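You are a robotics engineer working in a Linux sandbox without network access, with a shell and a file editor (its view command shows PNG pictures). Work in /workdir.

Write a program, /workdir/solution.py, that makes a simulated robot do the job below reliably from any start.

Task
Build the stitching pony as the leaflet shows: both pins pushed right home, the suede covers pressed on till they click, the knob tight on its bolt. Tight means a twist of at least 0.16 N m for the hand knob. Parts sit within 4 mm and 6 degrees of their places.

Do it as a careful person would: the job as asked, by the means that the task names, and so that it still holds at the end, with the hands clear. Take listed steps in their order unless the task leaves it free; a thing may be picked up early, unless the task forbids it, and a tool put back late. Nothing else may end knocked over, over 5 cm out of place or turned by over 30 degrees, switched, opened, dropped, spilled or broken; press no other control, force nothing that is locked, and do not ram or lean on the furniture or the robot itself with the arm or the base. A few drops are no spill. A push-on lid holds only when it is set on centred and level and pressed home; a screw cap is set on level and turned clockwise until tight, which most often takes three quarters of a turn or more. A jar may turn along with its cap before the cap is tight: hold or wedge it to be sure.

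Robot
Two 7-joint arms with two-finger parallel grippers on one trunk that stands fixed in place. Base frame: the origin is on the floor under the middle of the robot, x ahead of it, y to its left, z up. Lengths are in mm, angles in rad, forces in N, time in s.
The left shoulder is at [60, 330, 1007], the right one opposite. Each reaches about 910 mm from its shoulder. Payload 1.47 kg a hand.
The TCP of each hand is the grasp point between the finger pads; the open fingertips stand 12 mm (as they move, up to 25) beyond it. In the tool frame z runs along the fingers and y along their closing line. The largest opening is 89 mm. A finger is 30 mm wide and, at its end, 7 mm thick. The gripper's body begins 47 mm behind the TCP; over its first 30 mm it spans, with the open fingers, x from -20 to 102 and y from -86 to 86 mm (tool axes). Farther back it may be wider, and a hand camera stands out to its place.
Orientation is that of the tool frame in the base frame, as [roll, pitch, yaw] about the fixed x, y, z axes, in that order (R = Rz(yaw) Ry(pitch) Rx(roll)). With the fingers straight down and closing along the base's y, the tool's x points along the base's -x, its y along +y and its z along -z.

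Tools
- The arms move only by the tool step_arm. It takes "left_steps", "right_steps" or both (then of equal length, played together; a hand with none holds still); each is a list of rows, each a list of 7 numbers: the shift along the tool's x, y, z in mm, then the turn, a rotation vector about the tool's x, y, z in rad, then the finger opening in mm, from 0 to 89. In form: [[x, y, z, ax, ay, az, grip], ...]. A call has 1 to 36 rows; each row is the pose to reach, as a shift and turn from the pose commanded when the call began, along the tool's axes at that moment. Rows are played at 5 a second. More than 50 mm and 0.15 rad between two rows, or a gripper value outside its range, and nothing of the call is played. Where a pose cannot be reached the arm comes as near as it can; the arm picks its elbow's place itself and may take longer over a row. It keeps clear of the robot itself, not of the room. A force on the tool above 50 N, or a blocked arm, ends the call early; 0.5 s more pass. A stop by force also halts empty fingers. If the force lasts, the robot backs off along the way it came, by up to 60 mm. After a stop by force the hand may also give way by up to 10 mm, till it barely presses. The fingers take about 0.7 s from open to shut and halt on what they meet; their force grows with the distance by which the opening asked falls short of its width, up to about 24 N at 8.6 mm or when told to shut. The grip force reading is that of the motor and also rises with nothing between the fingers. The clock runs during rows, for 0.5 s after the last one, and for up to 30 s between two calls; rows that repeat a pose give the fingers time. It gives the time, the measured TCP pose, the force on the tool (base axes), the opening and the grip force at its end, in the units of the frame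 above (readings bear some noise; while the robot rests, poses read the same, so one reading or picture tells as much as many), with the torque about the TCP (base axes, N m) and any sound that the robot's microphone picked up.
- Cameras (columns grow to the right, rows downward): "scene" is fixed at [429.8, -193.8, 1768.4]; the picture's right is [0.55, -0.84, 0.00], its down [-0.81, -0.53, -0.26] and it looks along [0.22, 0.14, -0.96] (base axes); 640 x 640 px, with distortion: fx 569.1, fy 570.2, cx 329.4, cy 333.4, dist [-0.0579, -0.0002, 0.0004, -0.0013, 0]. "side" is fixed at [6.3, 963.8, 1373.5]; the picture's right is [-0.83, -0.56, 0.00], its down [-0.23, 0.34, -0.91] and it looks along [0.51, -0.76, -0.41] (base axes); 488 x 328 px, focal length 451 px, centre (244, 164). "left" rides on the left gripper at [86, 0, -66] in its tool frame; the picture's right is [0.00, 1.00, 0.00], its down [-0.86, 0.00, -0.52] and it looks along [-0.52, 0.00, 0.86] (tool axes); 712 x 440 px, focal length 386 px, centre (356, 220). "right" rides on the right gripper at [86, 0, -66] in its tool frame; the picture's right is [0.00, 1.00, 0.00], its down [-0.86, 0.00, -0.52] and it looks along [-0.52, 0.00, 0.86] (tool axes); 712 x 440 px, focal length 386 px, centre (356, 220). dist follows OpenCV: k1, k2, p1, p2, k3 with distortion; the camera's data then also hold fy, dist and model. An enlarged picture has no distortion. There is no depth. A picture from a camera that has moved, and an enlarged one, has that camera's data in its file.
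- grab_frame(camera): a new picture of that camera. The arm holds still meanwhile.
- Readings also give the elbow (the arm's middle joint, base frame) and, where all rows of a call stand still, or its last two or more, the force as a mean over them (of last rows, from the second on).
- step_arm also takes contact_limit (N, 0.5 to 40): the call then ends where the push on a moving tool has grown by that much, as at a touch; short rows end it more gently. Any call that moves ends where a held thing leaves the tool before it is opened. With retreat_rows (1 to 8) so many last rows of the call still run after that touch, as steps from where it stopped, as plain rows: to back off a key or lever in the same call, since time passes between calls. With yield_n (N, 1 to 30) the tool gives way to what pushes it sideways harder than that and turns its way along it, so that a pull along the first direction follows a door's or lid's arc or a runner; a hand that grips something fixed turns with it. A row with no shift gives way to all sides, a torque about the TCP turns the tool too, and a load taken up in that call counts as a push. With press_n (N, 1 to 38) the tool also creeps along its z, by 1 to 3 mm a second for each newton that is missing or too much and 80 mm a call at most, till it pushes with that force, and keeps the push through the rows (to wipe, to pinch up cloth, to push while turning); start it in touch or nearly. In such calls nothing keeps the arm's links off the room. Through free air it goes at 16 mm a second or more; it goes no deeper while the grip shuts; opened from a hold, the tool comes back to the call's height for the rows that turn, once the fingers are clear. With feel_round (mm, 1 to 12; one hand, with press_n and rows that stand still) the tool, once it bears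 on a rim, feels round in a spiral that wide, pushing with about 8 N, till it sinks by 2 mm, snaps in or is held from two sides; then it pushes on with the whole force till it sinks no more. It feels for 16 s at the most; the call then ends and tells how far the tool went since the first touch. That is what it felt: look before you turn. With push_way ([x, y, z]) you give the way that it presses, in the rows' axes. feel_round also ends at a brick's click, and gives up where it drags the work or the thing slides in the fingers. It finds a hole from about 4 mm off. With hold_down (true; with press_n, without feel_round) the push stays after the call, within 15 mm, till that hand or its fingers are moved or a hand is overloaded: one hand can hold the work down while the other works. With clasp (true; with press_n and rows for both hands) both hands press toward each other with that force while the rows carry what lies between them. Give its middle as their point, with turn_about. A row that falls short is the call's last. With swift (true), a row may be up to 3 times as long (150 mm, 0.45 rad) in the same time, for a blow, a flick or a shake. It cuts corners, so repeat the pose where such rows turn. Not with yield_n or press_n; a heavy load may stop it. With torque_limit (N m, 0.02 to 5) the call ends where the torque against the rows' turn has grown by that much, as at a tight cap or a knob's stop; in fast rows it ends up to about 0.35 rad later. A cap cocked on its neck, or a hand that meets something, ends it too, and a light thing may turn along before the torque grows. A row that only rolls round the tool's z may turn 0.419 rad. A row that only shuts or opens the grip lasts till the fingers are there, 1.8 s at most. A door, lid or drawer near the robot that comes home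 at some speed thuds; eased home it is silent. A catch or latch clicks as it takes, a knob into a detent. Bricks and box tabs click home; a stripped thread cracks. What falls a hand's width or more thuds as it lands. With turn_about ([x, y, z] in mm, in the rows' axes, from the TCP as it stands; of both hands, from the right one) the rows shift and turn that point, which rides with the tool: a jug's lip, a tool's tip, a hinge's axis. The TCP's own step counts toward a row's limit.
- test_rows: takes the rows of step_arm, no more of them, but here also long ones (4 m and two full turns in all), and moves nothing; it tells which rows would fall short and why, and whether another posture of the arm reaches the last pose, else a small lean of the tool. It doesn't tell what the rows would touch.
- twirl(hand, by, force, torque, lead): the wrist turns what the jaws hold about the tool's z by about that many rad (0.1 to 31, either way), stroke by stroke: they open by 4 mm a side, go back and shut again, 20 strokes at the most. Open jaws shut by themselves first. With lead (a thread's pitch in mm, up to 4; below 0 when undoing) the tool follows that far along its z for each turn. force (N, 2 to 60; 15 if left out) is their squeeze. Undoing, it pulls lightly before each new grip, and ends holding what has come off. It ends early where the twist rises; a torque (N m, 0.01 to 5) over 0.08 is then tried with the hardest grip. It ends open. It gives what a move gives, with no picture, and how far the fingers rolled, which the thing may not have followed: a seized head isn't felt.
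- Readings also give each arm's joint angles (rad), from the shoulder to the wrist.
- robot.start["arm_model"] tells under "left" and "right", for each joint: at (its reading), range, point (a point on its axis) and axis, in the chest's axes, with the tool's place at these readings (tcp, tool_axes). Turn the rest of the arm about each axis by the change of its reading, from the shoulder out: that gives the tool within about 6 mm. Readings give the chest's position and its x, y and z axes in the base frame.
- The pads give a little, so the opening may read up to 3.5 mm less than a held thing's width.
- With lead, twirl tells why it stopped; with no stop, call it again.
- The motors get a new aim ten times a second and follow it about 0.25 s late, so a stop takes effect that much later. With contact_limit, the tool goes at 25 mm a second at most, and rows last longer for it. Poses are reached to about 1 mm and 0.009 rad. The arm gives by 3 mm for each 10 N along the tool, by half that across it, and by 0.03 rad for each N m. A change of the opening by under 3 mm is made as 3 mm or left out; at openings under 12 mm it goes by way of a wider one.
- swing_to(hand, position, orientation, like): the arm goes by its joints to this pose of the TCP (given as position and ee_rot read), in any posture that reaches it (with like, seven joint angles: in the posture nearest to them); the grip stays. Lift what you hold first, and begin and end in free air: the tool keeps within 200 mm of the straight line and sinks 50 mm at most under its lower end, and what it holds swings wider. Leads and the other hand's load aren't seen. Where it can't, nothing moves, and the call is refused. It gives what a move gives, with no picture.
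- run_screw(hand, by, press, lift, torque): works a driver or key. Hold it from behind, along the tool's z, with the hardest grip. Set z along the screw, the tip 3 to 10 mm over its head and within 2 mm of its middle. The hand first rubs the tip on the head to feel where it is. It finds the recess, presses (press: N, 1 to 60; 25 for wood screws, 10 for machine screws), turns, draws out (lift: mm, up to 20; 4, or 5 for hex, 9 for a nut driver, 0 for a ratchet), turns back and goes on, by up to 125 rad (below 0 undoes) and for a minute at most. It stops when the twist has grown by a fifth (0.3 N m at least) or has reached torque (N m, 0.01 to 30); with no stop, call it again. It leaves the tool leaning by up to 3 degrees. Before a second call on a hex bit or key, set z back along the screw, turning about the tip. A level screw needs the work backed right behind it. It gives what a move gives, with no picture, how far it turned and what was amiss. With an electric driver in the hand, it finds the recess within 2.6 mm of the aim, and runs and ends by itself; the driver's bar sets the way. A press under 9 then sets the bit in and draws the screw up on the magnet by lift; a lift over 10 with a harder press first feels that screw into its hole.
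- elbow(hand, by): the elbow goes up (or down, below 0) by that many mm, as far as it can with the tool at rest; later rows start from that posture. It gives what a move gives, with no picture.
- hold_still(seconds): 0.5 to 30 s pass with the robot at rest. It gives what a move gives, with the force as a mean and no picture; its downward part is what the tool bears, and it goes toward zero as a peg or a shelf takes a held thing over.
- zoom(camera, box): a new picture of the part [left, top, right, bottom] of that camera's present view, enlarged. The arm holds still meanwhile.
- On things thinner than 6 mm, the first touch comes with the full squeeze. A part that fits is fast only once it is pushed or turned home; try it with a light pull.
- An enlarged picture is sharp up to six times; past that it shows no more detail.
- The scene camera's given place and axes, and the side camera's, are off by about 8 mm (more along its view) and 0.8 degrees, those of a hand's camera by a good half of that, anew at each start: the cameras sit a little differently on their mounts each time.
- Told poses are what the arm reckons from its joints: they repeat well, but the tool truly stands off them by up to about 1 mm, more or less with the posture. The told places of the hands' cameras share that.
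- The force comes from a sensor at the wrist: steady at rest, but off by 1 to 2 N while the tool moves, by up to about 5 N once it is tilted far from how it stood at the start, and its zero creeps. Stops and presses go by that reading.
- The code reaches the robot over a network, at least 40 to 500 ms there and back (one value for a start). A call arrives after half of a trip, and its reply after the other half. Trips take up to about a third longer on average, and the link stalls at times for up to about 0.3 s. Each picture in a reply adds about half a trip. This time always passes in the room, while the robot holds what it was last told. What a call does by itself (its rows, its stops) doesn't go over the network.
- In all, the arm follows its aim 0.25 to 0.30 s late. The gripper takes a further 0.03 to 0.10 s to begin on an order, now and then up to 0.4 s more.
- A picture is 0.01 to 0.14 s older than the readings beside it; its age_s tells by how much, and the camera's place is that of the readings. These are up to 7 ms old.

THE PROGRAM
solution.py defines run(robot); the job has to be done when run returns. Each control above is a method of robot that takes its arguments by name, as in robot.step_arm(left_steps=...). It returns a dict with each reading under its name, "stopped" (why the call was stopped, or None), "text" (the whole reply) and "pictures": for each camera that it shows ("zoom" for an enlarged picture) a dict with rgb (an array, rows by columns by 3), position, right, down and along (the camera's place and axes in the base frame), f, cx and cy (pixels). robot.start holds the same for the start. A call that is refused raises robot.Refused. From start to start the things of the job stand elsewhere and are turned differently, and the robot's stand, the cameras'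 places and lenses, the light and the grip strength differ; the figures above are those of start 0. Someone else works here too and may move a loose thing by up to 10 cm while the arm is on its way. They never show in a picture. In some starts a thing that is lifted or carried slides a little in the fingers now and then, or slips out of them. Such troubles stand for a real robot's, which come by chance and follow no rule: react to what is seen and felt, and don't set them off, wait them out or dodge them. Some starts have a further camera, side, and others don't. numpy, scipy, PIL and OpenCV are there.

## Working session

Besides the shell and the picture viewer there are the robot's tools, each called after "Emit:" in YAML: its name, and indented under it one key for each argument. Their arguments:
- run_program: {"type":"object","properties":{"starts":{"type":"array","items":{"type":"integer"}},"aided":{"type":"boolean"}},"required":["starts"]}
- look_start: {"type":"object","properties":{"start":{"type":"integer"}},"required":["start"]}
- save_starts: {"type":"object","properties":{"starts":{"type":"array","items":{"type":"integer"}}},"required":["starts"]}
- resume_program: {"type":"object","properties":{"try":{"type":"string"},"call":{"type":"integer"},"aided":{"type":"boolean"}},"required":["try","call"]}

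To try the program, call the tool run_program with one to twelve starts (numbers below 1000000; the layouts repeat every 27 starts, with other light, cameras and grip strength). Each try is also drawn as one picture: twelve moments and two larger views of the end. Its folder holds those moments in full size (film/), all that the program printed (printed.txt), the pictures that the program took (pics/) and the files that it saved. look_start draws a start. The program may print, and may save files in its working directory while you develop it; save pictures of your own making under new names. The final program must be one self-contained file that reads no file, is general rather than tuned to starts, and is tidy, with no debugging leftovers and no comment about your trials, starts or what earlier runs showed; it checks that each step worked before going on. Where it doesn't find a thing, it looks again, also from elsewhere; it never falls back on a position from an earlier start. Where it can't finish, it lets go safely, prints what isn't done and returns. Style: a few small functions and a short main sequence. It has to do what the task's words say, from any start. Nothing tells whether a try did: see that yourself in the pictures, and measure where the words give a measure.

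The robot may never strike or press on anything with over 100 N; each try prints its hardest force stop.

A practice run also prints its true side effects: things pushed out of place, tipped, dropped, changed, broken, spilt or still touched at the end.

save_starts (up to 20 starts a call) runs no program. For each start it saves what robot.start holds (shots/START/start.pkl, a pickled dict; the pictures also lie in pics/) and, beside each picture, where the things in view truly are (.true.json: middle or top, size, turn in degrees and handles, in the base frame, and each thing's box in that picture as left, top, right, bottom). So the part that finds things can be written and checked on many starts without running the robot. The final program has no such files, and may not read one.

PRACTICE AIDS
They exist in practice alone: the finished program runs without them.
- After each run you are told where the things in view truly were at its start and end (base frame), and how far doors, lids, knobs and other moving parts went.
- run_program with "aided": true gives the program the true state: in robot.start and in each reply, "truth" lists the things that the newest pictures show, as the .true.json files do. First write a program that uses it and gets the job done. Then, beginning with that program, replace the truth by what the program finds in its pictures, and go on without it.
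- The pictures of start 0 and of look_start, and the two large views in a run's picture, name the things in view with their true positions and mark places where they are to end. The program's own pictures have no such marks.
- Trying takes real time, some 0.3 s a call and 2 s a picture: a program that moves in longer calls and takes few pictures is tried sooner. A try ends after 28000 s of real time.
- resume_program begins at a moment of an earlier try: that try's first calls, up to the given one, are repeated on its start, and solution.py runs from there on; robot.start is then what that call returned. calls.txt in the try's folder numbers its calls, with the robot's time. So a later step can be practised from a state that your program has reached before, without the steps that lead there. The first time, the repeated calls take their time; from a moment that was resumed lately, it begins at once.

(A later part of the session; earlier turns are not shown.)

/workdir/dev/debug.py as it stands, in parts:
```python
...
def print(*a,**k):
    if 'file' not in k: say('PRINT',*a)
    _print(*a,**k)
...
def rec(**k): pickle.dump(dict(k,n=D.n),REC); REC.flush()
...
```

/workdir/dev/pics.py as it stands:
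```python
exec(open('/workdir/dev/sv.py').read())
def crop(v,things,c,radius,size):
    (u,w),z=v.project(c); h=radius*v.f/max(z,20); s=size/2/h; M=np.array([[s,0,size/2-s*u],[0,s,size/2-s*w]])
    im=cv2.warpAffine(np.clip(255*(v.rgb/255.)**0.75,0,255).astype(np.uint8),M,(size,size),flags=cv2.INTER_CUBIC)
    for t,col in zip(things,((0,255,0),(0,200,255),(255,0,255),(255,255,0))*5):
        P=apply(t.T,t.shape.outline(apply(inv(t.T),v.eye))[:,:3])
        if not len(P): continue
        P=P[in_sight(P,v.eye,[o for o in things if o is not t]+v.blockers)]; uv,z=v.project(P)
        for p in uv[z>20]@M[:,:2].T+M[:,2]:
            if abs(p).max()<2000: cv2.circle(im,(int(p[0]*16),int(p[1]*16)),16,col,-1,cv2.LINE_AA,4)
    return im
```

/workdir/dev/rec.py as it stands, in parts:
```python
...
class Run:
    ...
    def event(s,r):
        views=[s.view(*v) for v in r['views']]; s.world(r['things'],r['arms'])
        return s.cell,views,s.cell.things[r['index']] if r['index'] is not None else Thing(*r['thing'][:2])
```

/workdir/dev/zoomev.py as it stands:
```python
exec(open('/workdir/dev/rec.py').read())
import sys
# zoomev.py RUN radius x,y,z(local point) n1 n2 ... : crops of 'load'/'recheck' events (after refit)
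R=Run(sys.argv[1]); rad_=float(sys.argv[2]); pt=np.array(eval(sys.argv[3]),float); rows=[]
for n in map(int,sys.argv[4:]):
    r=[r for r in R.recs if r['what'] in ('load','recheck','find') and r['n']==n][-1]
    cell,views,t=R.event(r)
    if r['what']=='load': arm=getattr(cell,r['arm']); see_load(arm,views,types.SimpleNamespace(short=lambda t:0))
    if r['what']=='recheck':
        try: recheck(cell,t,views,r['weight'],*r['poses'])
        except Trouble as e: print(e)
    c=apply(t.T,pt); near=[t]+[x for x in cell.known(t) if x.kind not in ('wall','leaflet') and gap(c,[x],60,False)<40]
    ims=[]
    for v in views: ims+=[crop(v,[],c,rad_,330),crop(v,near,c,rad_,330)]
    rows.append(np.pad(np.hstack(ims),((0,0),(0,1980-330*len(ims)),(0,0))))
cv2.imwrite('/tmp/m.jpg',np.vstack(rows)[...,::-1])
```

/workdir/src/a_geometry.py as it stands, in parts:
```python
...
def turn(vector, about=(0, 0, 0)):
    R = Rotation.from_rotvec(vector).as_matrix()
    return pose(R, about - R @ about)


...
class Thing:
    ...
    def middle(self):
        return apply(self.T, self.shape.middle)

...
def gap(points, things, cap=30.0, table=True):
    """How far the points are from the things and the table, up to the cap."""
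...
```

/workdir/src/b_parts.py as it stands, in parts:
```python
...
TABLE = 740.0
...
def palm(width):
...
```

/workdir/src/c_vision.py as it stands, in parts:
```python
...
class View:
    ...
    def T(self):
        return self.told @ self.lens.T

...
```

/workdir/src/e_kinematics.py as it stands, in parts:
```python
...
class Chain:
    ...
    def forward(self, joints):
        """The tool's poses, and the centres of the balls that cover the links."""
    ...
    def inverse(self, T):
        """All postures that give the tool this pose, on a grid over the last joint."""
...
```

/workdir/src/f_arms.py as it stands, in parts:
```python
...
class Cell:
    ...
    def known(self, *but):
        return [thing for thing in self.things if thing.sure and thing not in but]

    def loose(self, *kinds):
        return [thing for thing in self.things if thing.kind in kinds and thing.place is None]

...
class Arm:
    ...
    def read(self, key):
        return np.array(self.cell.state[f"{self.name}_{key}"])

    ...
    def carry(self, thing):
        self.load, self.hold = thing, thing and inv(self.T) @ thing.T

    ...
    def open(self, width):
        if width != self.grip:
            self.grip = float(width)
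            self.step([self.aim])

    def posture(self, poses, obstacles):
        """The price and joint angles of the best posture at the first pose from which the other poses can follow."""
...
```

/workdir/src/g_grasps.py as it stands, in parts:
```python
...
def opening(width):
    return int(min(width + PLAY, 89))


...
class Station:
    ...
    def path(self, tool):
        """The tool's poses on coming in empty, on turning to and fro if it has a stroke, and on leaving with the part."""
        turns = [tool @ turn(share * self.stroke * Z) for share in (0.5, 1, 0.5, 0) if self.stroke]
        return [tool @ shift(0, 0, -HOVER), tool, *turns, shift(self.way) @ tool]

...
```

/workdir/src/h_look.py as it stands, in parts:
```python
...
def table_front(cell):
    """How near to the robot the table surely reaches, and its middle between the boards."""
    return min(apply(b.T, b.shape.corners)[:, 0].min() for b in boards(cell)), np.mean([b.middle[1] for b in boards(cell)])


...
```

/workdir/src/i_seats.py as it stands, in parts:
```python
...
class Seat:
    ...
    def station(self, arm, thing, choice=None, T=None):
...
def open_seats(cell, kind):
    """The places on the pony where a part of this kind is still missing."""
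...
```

```bash
cd /workdir; export OMP_NUM_THREADS=1 OPENBLAS_NUM_THREADS=1; cat > /tmp/k.py <<'E'
exec(open('/workdir/dev/rec.py').read())
np.set_printoptions(precision=2,suppress=True,linewidth=200)
R=Run('042_start204'); r=[r for r in R.recs if r['what']=='find' and r['n']==554][-1]
cell,views,t=R.event(r); cell.front=table_front(cell)[0]; knob=cell.loose('knob')[0]; knob.T=t.T
for x in cell.known(): print(x.kind,x.middle.round())
seat=open_seats(cell,'knob')[0]; arm=seat.arms[0]; st=seat.station(arm,knob)
print(arm.name,(st.prices<np.inf).sum(), np.flatnonzero(st.prices.min(0)<np.inf))
for g in np.flatnonzero(st.prices.min(0)<np.inf)[:4]:
  for k in range(6):
    tool=st.tools[k,g]; path=st.path(tool); w=st.widths[g]; hover,_,*_,away=path
    swept=[T@turn(a*Z) for a in np.arange(0,st.stroke+0.1,0.2) for T in (hover,tool)]
    pts=carry([*swept,away],palm(opening(w)).skin)
    wide={o.kind:gap(pts,[o],table=False).min().round() for o in st.obstacles if gap(pts,[o],table=False).min()<15}
    print(g,k,'x',tool[:3,0],'price',st.prices[k,g].round(1),'table',(pts[...,2].min()-TABLE).round(),wide,'posture',arm.posture(path,st.obstacles)[0].round(1) if arm.posture(path,st.obstacles)[0]<np.inf else 'inf', 'free', arm.posture(path,[])[0], [len(arm.chain.inverse(T)) for T in path])
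E
python3 /tmp/k.py
```

```text
base [510.  16. 769.]
parts board [ 558. -274.  754.]
jaw board [592. 301. 759.]
leaflet [981. -44. 876.]
wall [ 500. -797. 1000.]
trunk [-40.   0. 575.]
jaw [509.  32. 861.]
jaw [510.  -0. 861.]
spacer [510.  16. 786.]
cover [510.   5. 949.]
cover [510.  24. 949.]
knob [660.  14. 754.]
wax [ 606. -255.  763.]
reel [ 645. -352.  772.]
post [ 544. -353.  785.]
washer [510. -19. 865.]
pin [498.  -0. 783.]
pin [522.  33. 783.]
bolt [510.  12. 864.]
right 96 [ 482  487  492  497  502  507  512  517 1442 1447 1452 1457 1462 1467 1472 1477]
482 0 x [ 0.    0.01 -1.  ] price 0.6 table 11.0 {'parts board': np.float64(1.0)} posture inf free 5.036317015406542 [75, 72, 72, 52, 72, 72, 75]
482 1 x [ 0.87  0.01 -0.5 ] price 0.6 table 11.0 {'parts board': np.float64(1.0)} posture inf free 5.029947245647851 [67, 64, 72, 72, 72, 64, 66]
482 2 x [0.87 0.   0.5 ] price 0.6 table 11.0 {'parts board': np.float64(1.0)} posture inf free 4.986908698851584 [75, 73, 64, 72, 64, 73, 75]
482 3 x [-0.   -0.01  1.  ] price 0.6 table 55.0 {} posture inf free 5.0510022545193625 [75, 72, 73, 64, 73, 72, 74]
482 4 x [-0.87 -0.01  0.5 ] price 0.6 table 60.0 {} posture inf free 6.232937931311387 [48, 52, 72, 73, 72, 52, 50]
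482 5 x [-0.87 -0.   -0.5 ] price 0.6 table 53.0 {} posture inf free 15.556073973635003 [75, 72, 52, 72, 52, 72, 75]
487 0 x [ 0.    0.01 -1.  ] price 0.6 table 11.0 {'base': np.float64(15.0), 'parts board': np.float64(1.0)} posture inf free 5.2387443712834605 [75, 72, 73, 53, 73, 72, 75]
487 1 x [ 0.87  0.01 -0.5 ] price 0.6 table 11.0 {'base': np.float64(15.0), 'parts board': np.float64(1.0)} posture inf free 5.027823840988249 [67, 63, 72, 73, 72, 63, 65]
487 2 x [0.87 0.   0.5 ] price 0.6 table 11.0 {'base': np.float64(15.0), 'parts board': np.float64(2.0)} posture inf free 4.995478312934811 [75, 72, 63, 72, 63, 72, 74]
487 3 x [-0.   -0.01  1.  ] price 0.6 table 55.0 {} posture inf free 5.058311424337806 [75, 72, 72, 63, 72, 72, 74]
487 4 x [-0.87 -0.01  0.5 ] price 0.6 table 60.0 {} posture inf free 6.091106730247729 [48, 53, 72, 72, 72, 53, 50]
487 5 x [-0.87 -0.   -0.5 ] price 0.6 table 53.0 {} posture inf free 16.185483526773567 [75, 73, 53, 72, 53, 73, 76]
492 0 x [ 0.    0.01 -1.  ] price 0.6 table 11.0 {'base': np.float64(10.0), 'parts board': np.float64(1.0)} posture inf free 5.155430178506016 [74, 71, 71, 53, 71, 71, 74]
492 1 x [ 0.87  0.01 -0.5 ] price 0.6 table 11.0 {'base': np.float64(10.0), 'parts board': np.float64(1.0)} posture inf free 5.072737663553072 [67, 63, 71, 71, 71, 63, 65]
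492 2 x [0.87 0.   0.5 ] price 0.6 table 11.0 {'base': np.float64(10.0), 'parts board': np.float64(1.0)} posture inf free 4.956346498826719 [76, 72, 63, 71, 63, 72, 74]
492 3 x [-0.   -0.01  1.  ] price 0.6 table 55.0 {} posture inf free 5.080571159531748 [74, 70, 72, 63, 72, 70, 74]
492 4 x [-0.87 -0.01  0.5 ] price 0.6 table 60.0 {} posture inf free 5.926087858543765 [48, 53, 70, 72, 70, 53, 51]
492 5 x [-0.87 -0.   -0.5 ] price 0.6 table 54.0 {} posture inf free 15.876650532498546 [77, 71, 53, 70, 53, 71, 75]
497 0 x [ 0.    0.01 -1.  ] price 0.6 table 11.0 {'base': np.float64(8.0), 'parts board': np.float64(-1.0)} posture inf free 5.204781596825217 [75, 69, 70, 54, 70, 69, 73]
497 1 x [ 0.87  0.01 -0.5 ] price 0.6 table 11.0 {'base': np.float64(8.0), 'parts board': np.float64(-2.0)} posture inf free 5.17923908163219 [69, 61, 69, 70, 69, 61, 64]
497 2 x [0.87 0.   0.5 ] price 0.6 table 11.0 {'base': np.float64(8.0), 'parts board': np.float64(-2.0)} posture inf free 4.943327843447092 [76, 71, 61, 69, 61, 71, 73]
497 3 x [-0.   -0.01  1.  ] price 0.6 table 55.0 {} posture inf free 5.00257297348382 [74, 69, 71, 61, 71, 69, 74]
497 4 x [-0.87 -0.01  0.5 ] price 0.6 table 60.0 {} posture inf free 6.105061409042746 [48, 54, 69, 71, 69, 54, 52]
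497 5 x [-0.87 -0.   -0.5 ] price 0.6 table 54.0 {} posture inf free 15.802829826594587 [76, 70, 54, 69, 54, 70, 73]
```

```bash
cd /workdir; export OMP_NUM_THREADS=1 OPENBLAS_NUM_THREADS=1; cat > /tmp/k.py <<'E'
exec(open('/workdir/dev/rec.py').read())
np.set_printoptions(precision=2,suppress=True,linewidth=200)
R=Run('042_start204'); r=[r for r in R.recs if r['what']=='find' and r['n']==554][-1]
cell,views,t=R.event(r); cell.front=table_front(cell)[0]; knob=cell.loose('knob')[0]; knob.T=t.T
seat=open_seats(cell,'knob')[0]; arm=seat.arms[0]; st=seat.station(arm,knob)
tool=st.tools[3,482]; path=st.path(tool)
for o in st.obstacles:
    p=arm.posture(path,[o])[0]
    if p>5.1: print(o.kind,p)
print('all',arm.posture(path,st.obstacles)[0], [arm.posture([T],st.obstacles)[0] for T in path])
for T in path[:2]+path[-1:]:
    q=arm.chain.inverse(T); balls=arm.chain.forward(q)[1]; g=gap(balls,st.obstacles,110)-Chain.RADII
    k=g.min(1).argmax(); print(T[:3,3],g[k].round(),q[k]); b=g[k].argmin(); print(balls[k,b],{o.kind:float(gap(balls[k,b],[o],110,False).round()) for o in st.obstacles if gap(balls[k,b],[o],110,False)<80})
E
python3 /tmp/k.py
```

```text
parts board 5.376064640911688
wall 7.8517520936807035
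post inf
all inf [np.float64(2.835959067112519), np.float64(2.5860898193024835), np.float64(2.2112525729348183), np.float64(2.148931180423293), np.float64(2.2112525729348183), np.float64(2.5860898193024835), np.float64(inf)]
[ 511.77 -132.54  861.88] [48. 48. 45. 45. 55. 58. 62. 62. 62. 62. 62. 62. 60. 34.  7.  6.] [-0.29  0.65  0.19  2.09  1.39  1.54 -2.72]
[ 513.52 -334.33  859.82] {'post': 50.0}
[511.25 -72.55 862.5 ] [48. 48. 45. 45. 55. 58. 62. 62. 62. 62. 62. 62. 60. 45. 11. 41.] [-0.9   1.05  1.03  2.14  1.03  0.88 -2.57]
[ 513.39 -319.33  859.98] {'post': 57.0}
[511.43 -92.95 862.29] [48. 48. 45. 30. 55. 58. 62. 62. 62. 62. 62. 62. 60. 37.  2. 28.] [-1.    1.12  1.08  2.15  0.9   0.85 -2.5 ]
[ 513.57 -339.72  859.77] {'post': 48.0}
```

```bash
cd /workdir; for r in 232 260; do echo == $r; n=$(grep -n "INSTALL bolt" runs/042_start$r/log.txt | head -1 | cut -d: -f1); m=$(grep -n "INSTALL washer" runs/042_start$r/log.txt | head -1 | cut -d: -f1); sed -n "$n,${m}p" runs/042_start$r/log.txt | grep -v "CONTACT\|recheck base\|recheck jaw\|LOCATE" | sed 's/ c[0-9]*\]/]/; s/ views//; s/  */ /g' | cut -c1-150; done
```

```text
== 232
[373 666s] INSTALL bolt
[384 685s] find bolt [ 230.5 -310.3 767.4] up [0.77, -0.56, 0.31] 0.33 4 true[-292.5 -652.3 2.4]
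[393 690s] find bolt [518.8 341.1 781.6] up [0.98, 0.21, -0.06] 0.75 8 true[-4.2 -0.9 16.6]
[400 705s] find bolt [521.8 340.8 765.7] up [1.0, 0.01, 0.0] 0.85 2 true[-1.2 -1.2 0.7]
[400 705s] grip bolt left price 6.2 w 22 z [0.04, -0.5, -0.86] -> [0.01, -0.5, -0.87] local [ 12.2 0. -26.4]
[404 717s] recheck bolt d[ 0.1 0.2 -0.3] r[ 0.1 -0. 0. ] share 0.91/114 1 true[-1.1 -1. 0.4]
[407 723s] width 21.8 F [-0.4 0.5 2.4]
[408 726s] PUT bolt
[416 735s] load bolt tool d [ 0.7 -0.4 1.4] r [0.2 1. 0.3] share 0.84/316 3 true[-0.9 -1.1 -0.7]
[416 735s] STEADY base
[416 735s] grip base right price 4.8 w 75.5 z [-0.01, 0.71, -0.71] -> [-0.01, 0.71, -0.71] local [35.4 -0. 51.4]
[425 755s] width 75.8 F [0.5 0.7 1. ]
[428 755s] load bolt tool d [-1.3 0.4 -2.7] r [-0.2 -4.4 -0.3] share 0.84/203 3 true[-0.4 -0.9 3.3]
[431 763s] push 6 short 79.1 side [-0.1 -0. -0. ] F [-0.2 2.3 0.1] w 21.8
[435 764s] load bolt tool d [ 0.2 0. -0. ] r [-0. 0.1 -0. ] share 0.88/148 3 true[-0. -0.7 2.5]
[438 771s] push 6 short 78.3 side [ 0. 0. -0.] F [-0.3 2.3 -0.3] w 21.8
[442 772s] load bolt tool d [ 0.1 -0. -0.2] r [ 0. -0.1 0. ] share 0.89/150 3 true[-0.2 0.1 2.9]
[445 778s] push 6 short 78.3 side [0.3 0. 0.3] F [-0.3 1.8 -0.3] w 21.8
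[449 780s] load bolt tool d [ 0.2 -0.1 -0.1] r [0. 0. 0.1] share 0.85/152 3 true[-0.2 -0.4 2.7]
[452 786s] push 6 short 78.7 side [0.5 0. 0.4] F [ 0. 2.3 -0.6] w 21.8
[456 788s] load bolt tool d [ 0.1 -0. -0.2] r [ 0. -0.1 0. ] share 0.79/152 3 true[-0.8 0.1 3.2]
[459 794s] push 6 short 79.4 side [ 0.3 0. -0.1] F [-0.4 1.1 -0.5] w 21.8
[463 795s] load bolt tool d [-0. -0.2 0.1] r [0.1 0.1 0.1] share 0.85/152 3 true[-0.5 0.5 3.2]
[466 802s] push 6 short 78.8 side [0.3 0. 0.3] F [ 0.5 1.5 -0.5] w 21.8
[470 803s] load bolt tool d [ 0. 0. -0.2] r [-0. -0.1 -0. ] share 0.81/152 3 true[-0.4 0.3 3.6]
[473 810s] push 6 short 79.1 side [ 0. 0. -0.4] F [-0.4 1.3 -0.3] w 21.8
[477 811s] load bolt tool d [-0.3 -0.2 -0.8] r [ 0. -1. 0.1] share 0.87/183 3 true[-1.2 0.5 4. ]
[480 818s] push 6 short 78.9 side [0.5 0. 0.2] F [0.7 2.1 0. ] w 21.8
[484 819s] load bolt tool d [-0.1 0.2 0.1] r [-0.1 0.1 -0.2] share 0.80/152 3 true[-0.7 -0.5 3.5]
[487 826s] push 6 short 79.1 side [0.6 0. 0.4] F [ 0.6 1.8 -0.5] w 21.8
[491 827s] load bolt tool d [ 0.2 -0. 0. ] r [0. 0.1 0. ] share 0.78/155 3 true[-1. -0. 4.2]
[494 834s] push 6 short 78.2 side [0.7 0. 0.8] F [-0.4 1.7 -0.6] w 21.8
[498 835s] load bolt tool d [-0. -0.2 0.2] r [0.1 0.2 0.2] share 0.84/152 3 true[-0.4 -0.2 3.6]
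[501 841s] push 6 short 78.9 side [0.3 0. 0.1] F [-0.6 1.8 -0.5] w 21.8
[505 843s] load bolt tool d [ 0. 0.1 -0.2] r [-0. -0.2 -0.1] share 0.79/158 3 true[-1.2 -0.4 3.8]
[508 849s] push 6 short 78.7 side [0.5 0. 0.4] F [0.1 2.2 0.1] w 21.8
[512 850s] load bolt tool d [ 0.1 0. -0.3] r [-0. -0.2 -0. ] share 0.85/158 3 true[-1.3 0.1 3.6]
[515 857s] push 6 short 79.2 side [0.1 0. 0. ] F [ 0.5 2. -0.7] w 21.8
[517 860s] PRINT Starting this step afresh: the bolt doesn't go in
[517 860s] CLEAR_HANDS
[522 870s] SET_DOWN
[522 870s] PUT bolt STAGE [518.7 377.5 764.3] up[1. 0. 0.]
[531 880s] load bolt tool d [ 2.2 -0.3 5.9] r [-0.1 2.1 0.2] share 0.72/432 3 true[-0.5 -1.1 -1.2]
[533 886s] push 6 short -3.7 side [0.2 0.7 0. ] F [ 0.3 -0.1 0.5] w 21.8
[536 886s] load bolt tool d [-1.8 -0.2 -4.8] r [ 0. -0.1 -0. ] share 0.83/386 3 true[-1.3 0.4 0.4]
[541 892s] recheck bolt d[-0. -0.5 -0.1] r[-0.1 -0.1 -0.1] share 0.84/465 3 true[-0.9 -0.2 0.3]
[541 892s] rest bolt short 1.2 fast False
[552 910s] find base [561.1 46.4 849.9] up [0.0, -0.0, 1.0] 0.82 2 true[-0.9 0.4 80.9]
[552 910s] INSTALL bolt
[559 922s] find bolt [520.9 340.2 764.8] up [1.0, -0.0, -0.0] 0.83 2 true[-1.1 0.2 -0.2]
[559 922s] grip bolt left price 6.5 w 22 z [0.03, -0.5, -0.87] -> [0.0, -0.5, -0.87] local [ 12.2 0. -26.4]
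[562 930s] recheck bolt d[ 0.1 -0.1 0.5] r[ 0.1 -0. -0. ] share 0.90/108 1 true[-1. 0.1 0.3]
[565 935s] width 21.8 F [-0.7 0.1 0.8]
[566 937s] PUT bolt
[574 945s] load bolt tool d [0.2 0.1 1.2] r [-0.1 0.8 -0.1] share 0.80/318 3 true[-1.5 -0.4 -0.4]
[574 945s] STEADY base
[574 945s] grip base right price 4.8 w 75.5 z [-0.01, 0.71, -0.71] -> [-0.01, 0.71, -0.71] local [35.4 -0. 51.4]
[582 963s] width 75.8 F [-0.5 0.2 1.1]
[585 963s] load bolt tool d [-0.2 0.4 -0.3] r [-0.2 -0.4 -0.4] share 0.88/177 3 true[-1.1 -0.4 -0.1]
[588 980s] push 6 short -3.2 side [0.9 0. 0.7] F [-0.2 3.7 0. ] w 21.8
[590 980s] load bolt tool d [ 0. -0. 0.1] r [0. 0. 0.] share 0.64/19 2 true[-0.8 0.3 0.4]
[597 988s] recheck bolt d[-0. 3.9 0.7] r[0.8 0. 0. ] share 0.73/84 3 true[-1.2 2.1 1.9]
[597 988s] rest bolt short 3.9 fast False
[597 988s] PRESS bolt bolt
[602 1000s] STEADY base
[602 1000s] grip base right price 5.3 w 75.5 z [-0.02, 0.71, -0.71] -> [-0.02, 0.71, -0.71] local [35.4 0. 51.4]
[609 1011s] width 75.8 F [0.3 1.1 1.4]
[614 1020s] push 10 short -3.9 side [1. 0. 0.2] F [0.2 4.4 0.5] w 0.0
[621 1026s] recheck bolt d[-0.1 1.7 0. ] r[0.4 0. 0.3] share 0.83/121 3 true[-1.3 -0.6 1. ]
[621 1026s] rest bolt short 1.7 fast False
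[621 1026s] checkpoint 621
[621 1026s] INSTALL washer
== 260
[472 818s] INSTALL bolt
[480 834s] find bolt [567.3 255.5 764.8] up [1.0, -0.0, -0.0] 0.86 2 true[ 0.3 -0.5 -0.2]
[480 834s] grip bolt left price 6.5 w 22 z [-0.04, -0.5, -0.87] -> [-0.0, -0.5, -0.86] local [ 12.2 0. -26.4]
[483 846s] recheck bolt d[-1.4 0.3 -0.2] r[-0.2 0. 0. ] share 0.90/115 1 true[-1.1 -0.2 -0.4]
[486 852s] width 22.0 F [1.1 1.3 3.8]
[487 854s] PUT bolt
[495 863s] load bolt tool d [ 0.6 -0.2 1.8] r [0.1 1.3 0.2] share 0.67/372 3 true[-0.7 0.8 -1.2]
[495 863s] STEADY base
[495 863s] grip base right price 4.7 w 75.5 z [0.0, 0.71, -0.71] -> [0.0, 0.71, -0.71] local [35.4 -0. 51.4]
[505 884s] width 76.0 F [-0.8 -0.9 -0.3]
[508 884s] load bolt tool d [-0.8 -1.2 -2.5] r [ 0.5 -4.1 0.5] share 0.82/228 3 true[-1.9 1.3 1.3]
[511 892s] push 6 short 78.1 side [-0.3 -0. -0.6] F [0.2 3. 0. ] w 22.0
[515 893s] load bolt tool d [-1.2 -1.1 -3.6] r [ 0.4 -4.9 0.8] share 0.79/240 3 true[-2.6 0.8 5.5]
[518 902s] push 6 short 78.2 side [ 0.5 0. -0.3] F [1.4 3. 0. ] w 22.0
[522 904s] load bolt tool d [-0.1 0.1 -0.2] r [-0. -0.2 -0.1] share 0.73/229 3 true[-2.3 0.8 5.5]
[525 912s] push 6 short 79.0 side [ 0.9 -0. -0.1] F [0.6 2.1 0.2] w 22.0
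[529 913s] load bolt tool d [0.1 0.1 0. ] r [-0. 0.1 -0.1] share 0.72/246 3 true[-2.3 0.6 5.9]
[532 920s] push 6 short 79.2 side [ 0.9 -0. 0.9] F [1.5 2.8 0. ] w 22.0
[536 922s] load bolt tool d [ 0.1 -0.1 -0. ] r [ 0. -0. 0.1] share 0.73/240 3 true[-2.2 1.1 6.6]
[539 929s] push 6 short 79.5 side [ 0.7 -0. 0.2] F [1. 2.6 0.2] w 22.0
[543 930s] load bolt tool d [ 0.1 -0.1 0.1] r [0. 0.2 0.1] share 0.73/244 3 true[-3. 0.5 5.7]
[546 938s] push 6 short 78.9 side [ 0.5 -0. 0.7] F [0.8 2.8 0.2] w 22.0
[550 939s] load bolt tool d [-0.2 -0. -0.3] r [ 0. -0.4 0. ] share 0.76/240 3 true[-2.7 1.3 6.6]
[553 947s] push 6 short 79.0 side [ 0.7 -0. -0.1] F [ 0.4 1.8 -0.1] w 22.0
[557 948s] load bolt tool d [ 0. -0. 0.3] r [0. 0.3 0. ] share 0.76/236 3 true[-2.7 0.6 7. ]
[560 956s] push 6 short 78.7 side [ 0.6 -0. 1. ] F [0.8 2.6 0.1] w 22.0
[564 957s] load bolt tool d [ 0.1 -0.1 0.3] r [0. 0.3 0.1] share 0.67/238 3 true[-3. 0.4 6.5]
[567 964s] push 6 short 78.8 side [ 0.7 -0. 0.4] F [0.4 1.9 0. ] w 22.0
[571 965s] load bolt tool d [ 0.1 -0. 0.3] r [0. 0.4 0. ] share 0.74/233 3 true[-3.2 0.9 6.4]
[574 973s] push 6 short 78.2 side [ 1.3 -0. 1. ] F [1.3 2.3 0. ] w 22.0
[578 974s] load bolt tool d [ 0.1 -0.2 0.7] r [0.1 0.7 0.2] share 0.72/227 3 true[-2.6 0.4 6.1]
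[581 982s] push 6 short 79.4 side [ 0.3 -0. 1.2] F [0.9 2.6 0.3] w 22.0
[585 983s] load bolt tool d [-0. -0. -0.1] r [0. 0. 0.] share 0.73/236 3 true[-3.5 0.3 6.2]
[588 990s] push 6 short 78.3 side [ 0.2 -0. -0.1] F [1.1 2.8 0.3] w 22.0
[592 992s] load bolt tool d [-0.1 -0. 0.1] r [0. 0.1 0. ] share 0.77/224 3 true[-2.6 -0.1 6.9]
[595 1000s] push 6 short 77.6 side [ 0.7 -0. 0.6] F [ 0. 2.7 -0.3] w 22.0
[597 1002s] PRINT Starting this step afresh: the bolt doesn't go in
[597 1002s] CLEAR_HANDS
[601 1011s] SET_DOWN
[601 1011s] PUT bolt STAGE [569.4 292.7 764.1] up[ 1. -0. 0.]
[609 1024s] load bolt tool d [ 0.2 -0. 0.6] r [0. 0.7 0. ] share 0.39/261 2 true[-2.6 0.7 6.8]
[611 1030s] push 6 short 4.0 side [-0.6 0.2 -0. ] F [ 0.5 1.3 -0.4] w 22.0
[613 1030s] load bolt tool d [-2.7 1.7 -1.2] r [ 1. -2.3 -2.6] share 0.77/262 2 true[-0.4 -1.4 0. ]
[616 1033s] load bolt tool d [-0.1 -0. -0.1] r [ 0. -0.2 0. ] share 0.82/271 2 true[-1.1 -1.6 0.2]
[618 1038s] push 6 short 5.7 side [ 0.1 0.3 -0. ] F [0.5 0.6 0.9] w 22.0
[620 1038s] load bolt tool d [-0.1 -0. -0.2] r [ 0. -0.2 0. ] share 0.82/270 2 true[-0.5 -1.6 0.2]
[624 1043s] recheck bolt d[-0.3 -0.6 -4.4] r[ 1.5 -0.1 0.5] share 0.77/296 2 true[-0.9 -0.8 -0.3]
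[624 1043s] rest bolt short 0.7 fast False
[635 1067s] find base [603.1 -60.2 851.7] up [-0.0, 0.0, 1.0] 0.85 2 true[ 0.1 -0.2 82.7]
[635 1067s] INSTALL bolt
[643 1081s] find bolt [566. 255.5 765.4] up [0.73, -0.69, -0.04] 0.81 2 true[-0. 0.5 -0.6]
[643 1081s] grip bolt left price 5.2 w 22 z [-0.03, -0.47, -0.88] -> [-0.01, -0.5, -0.87] local [ 12.2 0. -26.4]
[646 1089s] recheck bolt d[-1. -0.2 0.7] r[ 0.2 -0. 0.3] share 0.91/107 1 true[-1. 0.3 0. ]
[649 1095s] width 21.6 F [0.9 0.6 0.6]
[650 1097s] PUT bolt
[658 1106s] load bolt tool d [-0.6 -0.1 -0.9] r [ 0.1 -0.8 0.1] share 0.71/374 3 true[-0.6 0.1 -0.1]
[658 1106s] STEADY base
[658 1106s] grip base right price 4.9 w 75.5 z [0.01, 0.7, -0.71] -> [0.01, 0.7, -0.71] local [35.4 0. 51.4]
[668 1127s] width 76.0 F [-0.3 -0.4 -1.1]
[671 1127s] load bolt tool d [ 0. -0.1 -0.2] r [ 0. -0.1 0.1] share 0.70/197 3 true[-0.7 0.1 0.1]
[675 1145s] push 6 short 6.3 side [ 0.3 -0. 0.5] F [1.4 3.5 0.1] w 21.6
[679 1147s] load bolt tool d [-0.3 0. -0.9] r [-0. -0.8 -0. ] share 0.68/84 3 true[-1.3 0.4 1.6]
[685 1172s] push 6 short 3.7 side [ 1.2 -0. 0.3] F [0.8 4.1 0.6] w 21.6
[688 1172s] load bolt tool d [-0.1 -0. -0.9] r [ 0. -0.8 0. ] share 0.54/68 3 true[-0.1 0.3 1.1]
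[692 1176s] load bolt tool d [ 0.2 -0.1 -0.4] r [ 0. -0.2 0.1] share 0.63/81 3 true[-0.3 0.7 1.5]
[698 1202s] push 6 short 7.2 side [ 1.8 -0. -0.2] F [1. 3.1 0.5] w 21.6
[702 1203s] load bolt tool d [ 0.2 -0.1 -0.9] r [ 0.1 -0.6 0.1] share 0.71/86 3 true[-0.3 0.9 0.3]
[708 1229s] push 6 short 4.3 side [ 0.5 0. -0.5] F [ 0.7 5. -0.2] w 21.6
[711 1229s] load bolt tool d [ 0.2 -0.1 -0.3] r [ 0. -0.1 0. ] share 0.68/68 3 true[-0.2 1.3 0.3]
[715 1233s] load bolt tool d [ 0.2 -0.1 -0.2] r [ 0. -0.1 0.1] share 0.69/70 3 true[-0.1 1.4 0.2]
[721 1258s] push 6 short 7.5 side [ 2.2 -0. 0.2] F [0.7 3.9 0.2] w 21.6
[725 1260s] load bolt tool d [-0. -0. 0.1] r [0. 0. 0.] share 0.70/67 3 true[0.1 2. 0.6]
[731 1286s] push 6 short 5.7 side [ 3.4 -0.1 0.8] F [0.1 4.2 1.4] w 21.6
[734 1286s] load bolt tool d [ 0. -0. 0.1] r [0. 0. 0.] share 0.65/60 3 true[-0. 1.4 -0.3]
[738 1290s] load bolt tool d [ 0. -0. -0.2] r [ 0. -0.2 0. ] share 0.64/68 3 true[ 0.6 2.2 -0.4]
[744 1316s] push 6 short 7.0 side [ 2.3 -0. 0.1] F [0.8 4.3 0.1] w 21.6
[748 1317s] load bolt tool d [ 0.2 -0. 0.1] r [0. 0.2 0. ] share 0.69/56 3 true[ 0.1 1.1 -0.1]
[754 1343s] push 6 short 4.9 side [ 2.9 -0. 0.3] F [0. 5.7 1. ] w 21.6
[757 1343s] load bolt tool d [-0. -0. 0.2] r [-0. 0.1 -0. ] share 0.64/61 3 true[0.2 1.3 0.2]
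[761 1346s] load bolt tool d [ 0. -0. 0.] r [0. 0. 0.] share 0.66/60 3 true[-0.4 1.8 -0.1]
[767 1372s] push 6 short 7.6 side [ 2.2 -0. 0.4] F [ 1.4 4.3 -0.2] w 21.6
[771 1373s] load bolt tool d [ 0.1 -0. 0.2] r [0. 0.2 0. ] share 0.66/55 3 true[-0.4 1.7 0.1]
[777 1400s] push 6 short 3.6 side [ 2.8 -0.1 0.7] F [-0.2 5.6 1. ] w 21.6
[780 1400s] load bolt tool d [-0.1 -0. -0.2] r [ 0. -0.1 0. ] share 0.65/59 3 true[-0.1 1.1 1.2]
[784 1404s] load bolt tool d [-0.1 -0. -0.2] r [ 0. -0.1 0. ] share 0.67/60 3 true[-0.4 2. 1. ]
[790 1430s] push 6 short 8.7 side [ 2.1 -0. -0.4] F [-0.6 4. -0.2] w 21.6
[794 1431s] load bolt tool d [ 0.1 -0. 0.4] r [0. 0.4 0. ] share 0.62/49 3 true[ 0.1 1.6 -0.5]
[800 1458s] push 6 short 5.6 side [ 1.5 -0. 1.1] F [1.8 4. 1.1] w 21.6
[803 1458s] load bolt tool d [-0.1 -0. 0. ] r [ 0. -0. 0.] share 0.64/59 3 true[0. 1.4 1.6]
[807 1462s] load bolt tool d [-0.1 -0. 0. ] r [0. 0. 0.] share 0.65/58 3 true[-0.7 0.7 2.4]
[813 1490s] push 6 short 7.0 side [ 1. -0. -0.6] F [ 0.6 4.6 -1.6] w 21.6
[815 1496s] PRINT Starting this step afresh: the bolt doesn't go in
[815 1496s] CLEAR_HANDS
[819 1505s] SET_DOWN
[819 1505s] PUT bolt STAGE [568.2 291. 770.9] up[ 1. -0. 0.]
[827 1516s] load bolt tool d [-0.3 0. -0.1] r [-0. -0.2 -0. ] share 0.67/237 2 true[ 0.6 0.8 -0.3]
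[829 1522s] push 6 short 4.0 side [ 0.6 -0.5 0. ] F [0.6 0.9 1. ] w 21.6
[831 1522s] load bolt tool d [-0.2 0. 0.1] r [-0. -0.1 -0. ] share 0.71/241 2 true[ 0.4 1.3 -0.6]
[835 1527s] recheck bolt d[0. 0. 0.] r[0. 0. 0.] share 0.36/320 2 true[-0.3 3.5 5.4]
[846 1547s] find base [608.7 -76.3 852.6] up [-0.01, 0.0, 1.0] 0.73 2 true[ 0.7 -0.3 83.6]
[846 1547s] INSTALL bolt
[856 1565s] find bolt [564.8 249. 768.7] up [0.68, -0.71, -0.14] 0.81 4 true[-0.2 -1. -0.3]
[860 1574s] find bolt [565.1 248.9 767.7] up [0.82, -0.56, -0.15] 0.79 2 true[ 0.1 -1.1 -1.3]
[860 1574s] grip bolt left price 5.1 w 22 z [0.0, -0.59, -0.81] -> [0.59, -0.72, -0.36] local [ 5.5 -3.2 -28.8]
[863 1583s] recheck bolt d[-0.7 0.1 0.1] r[ 0.1 -0.1 0.3] share 0.78/57 1 true[-0.7 -1. -1.3]
[866 1589s] width 21.6 F [1.3 1.6 0.4]
[867 1591s] PUT bolt
[875 1601s] load bolt tool d [-0.7 -0.2 -1.7] r [ 0.1 -1.2 0.2] share 0.67/364 3 true[-1.2 -0.8 0.4]
[875 1601s] STEADY base
[875 1601s] grip base right price 5.1 w 75.5 z [0.02, 0.7, -0.71] -> [0.02, 0.7, -0.71] local [35.4 0. 51.4]
[884 1621s] width 76.0 F [ 1. -0.6 -1.5]
[887 1621s] load bolt tool d [ 0. 0. -0.2] r [-0. 0.2 -0. ] share 0.71/182 3 true[-1.4 -0.7 0.5]
[890 1639s] push 6 short -3.7 side [ 0.5 -0. 0.2] F [2.1 6.8 0.6] w 21.6
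[893 1639s] load bolt tool d [0.2 0. 0.3] r [-0. 0.3 -0. ] share 0.62/31 3 true[-0.8 -0.4 1.2]
[900 1649s] recheck bolt d[ 0.6 -0. 0.1] r[ 0.2 -0. 0.7] share 0.82/107 3 true[-0.3 -1. 0.4]
[900 1649s] rest bolt short 0.0 fast False
[900 1649s] checkpoint 900
[900 1649s] INSTALL washer
```

```bash
cd /workdir; export OMP_NUM_THREADS=1 OPENBLAS_NUM_THREADS=1; python3 dev/zoomev.py 042_start260 60 0,0,40 495 508 515; cp /tmp/m.jpg /tmp/m1.jpg; python3 dev/zoomev.py 042_start232 60 0,0,40 428; python3 -c "
import cv2,numpy as np
cv2.imwrite('/tmp/m.jpg',np.vstack([cv2.imread('/tmp/m1.jpg'),cv2.imread('/tmp/m.jpg')]))"
```

```text
(no output)
```

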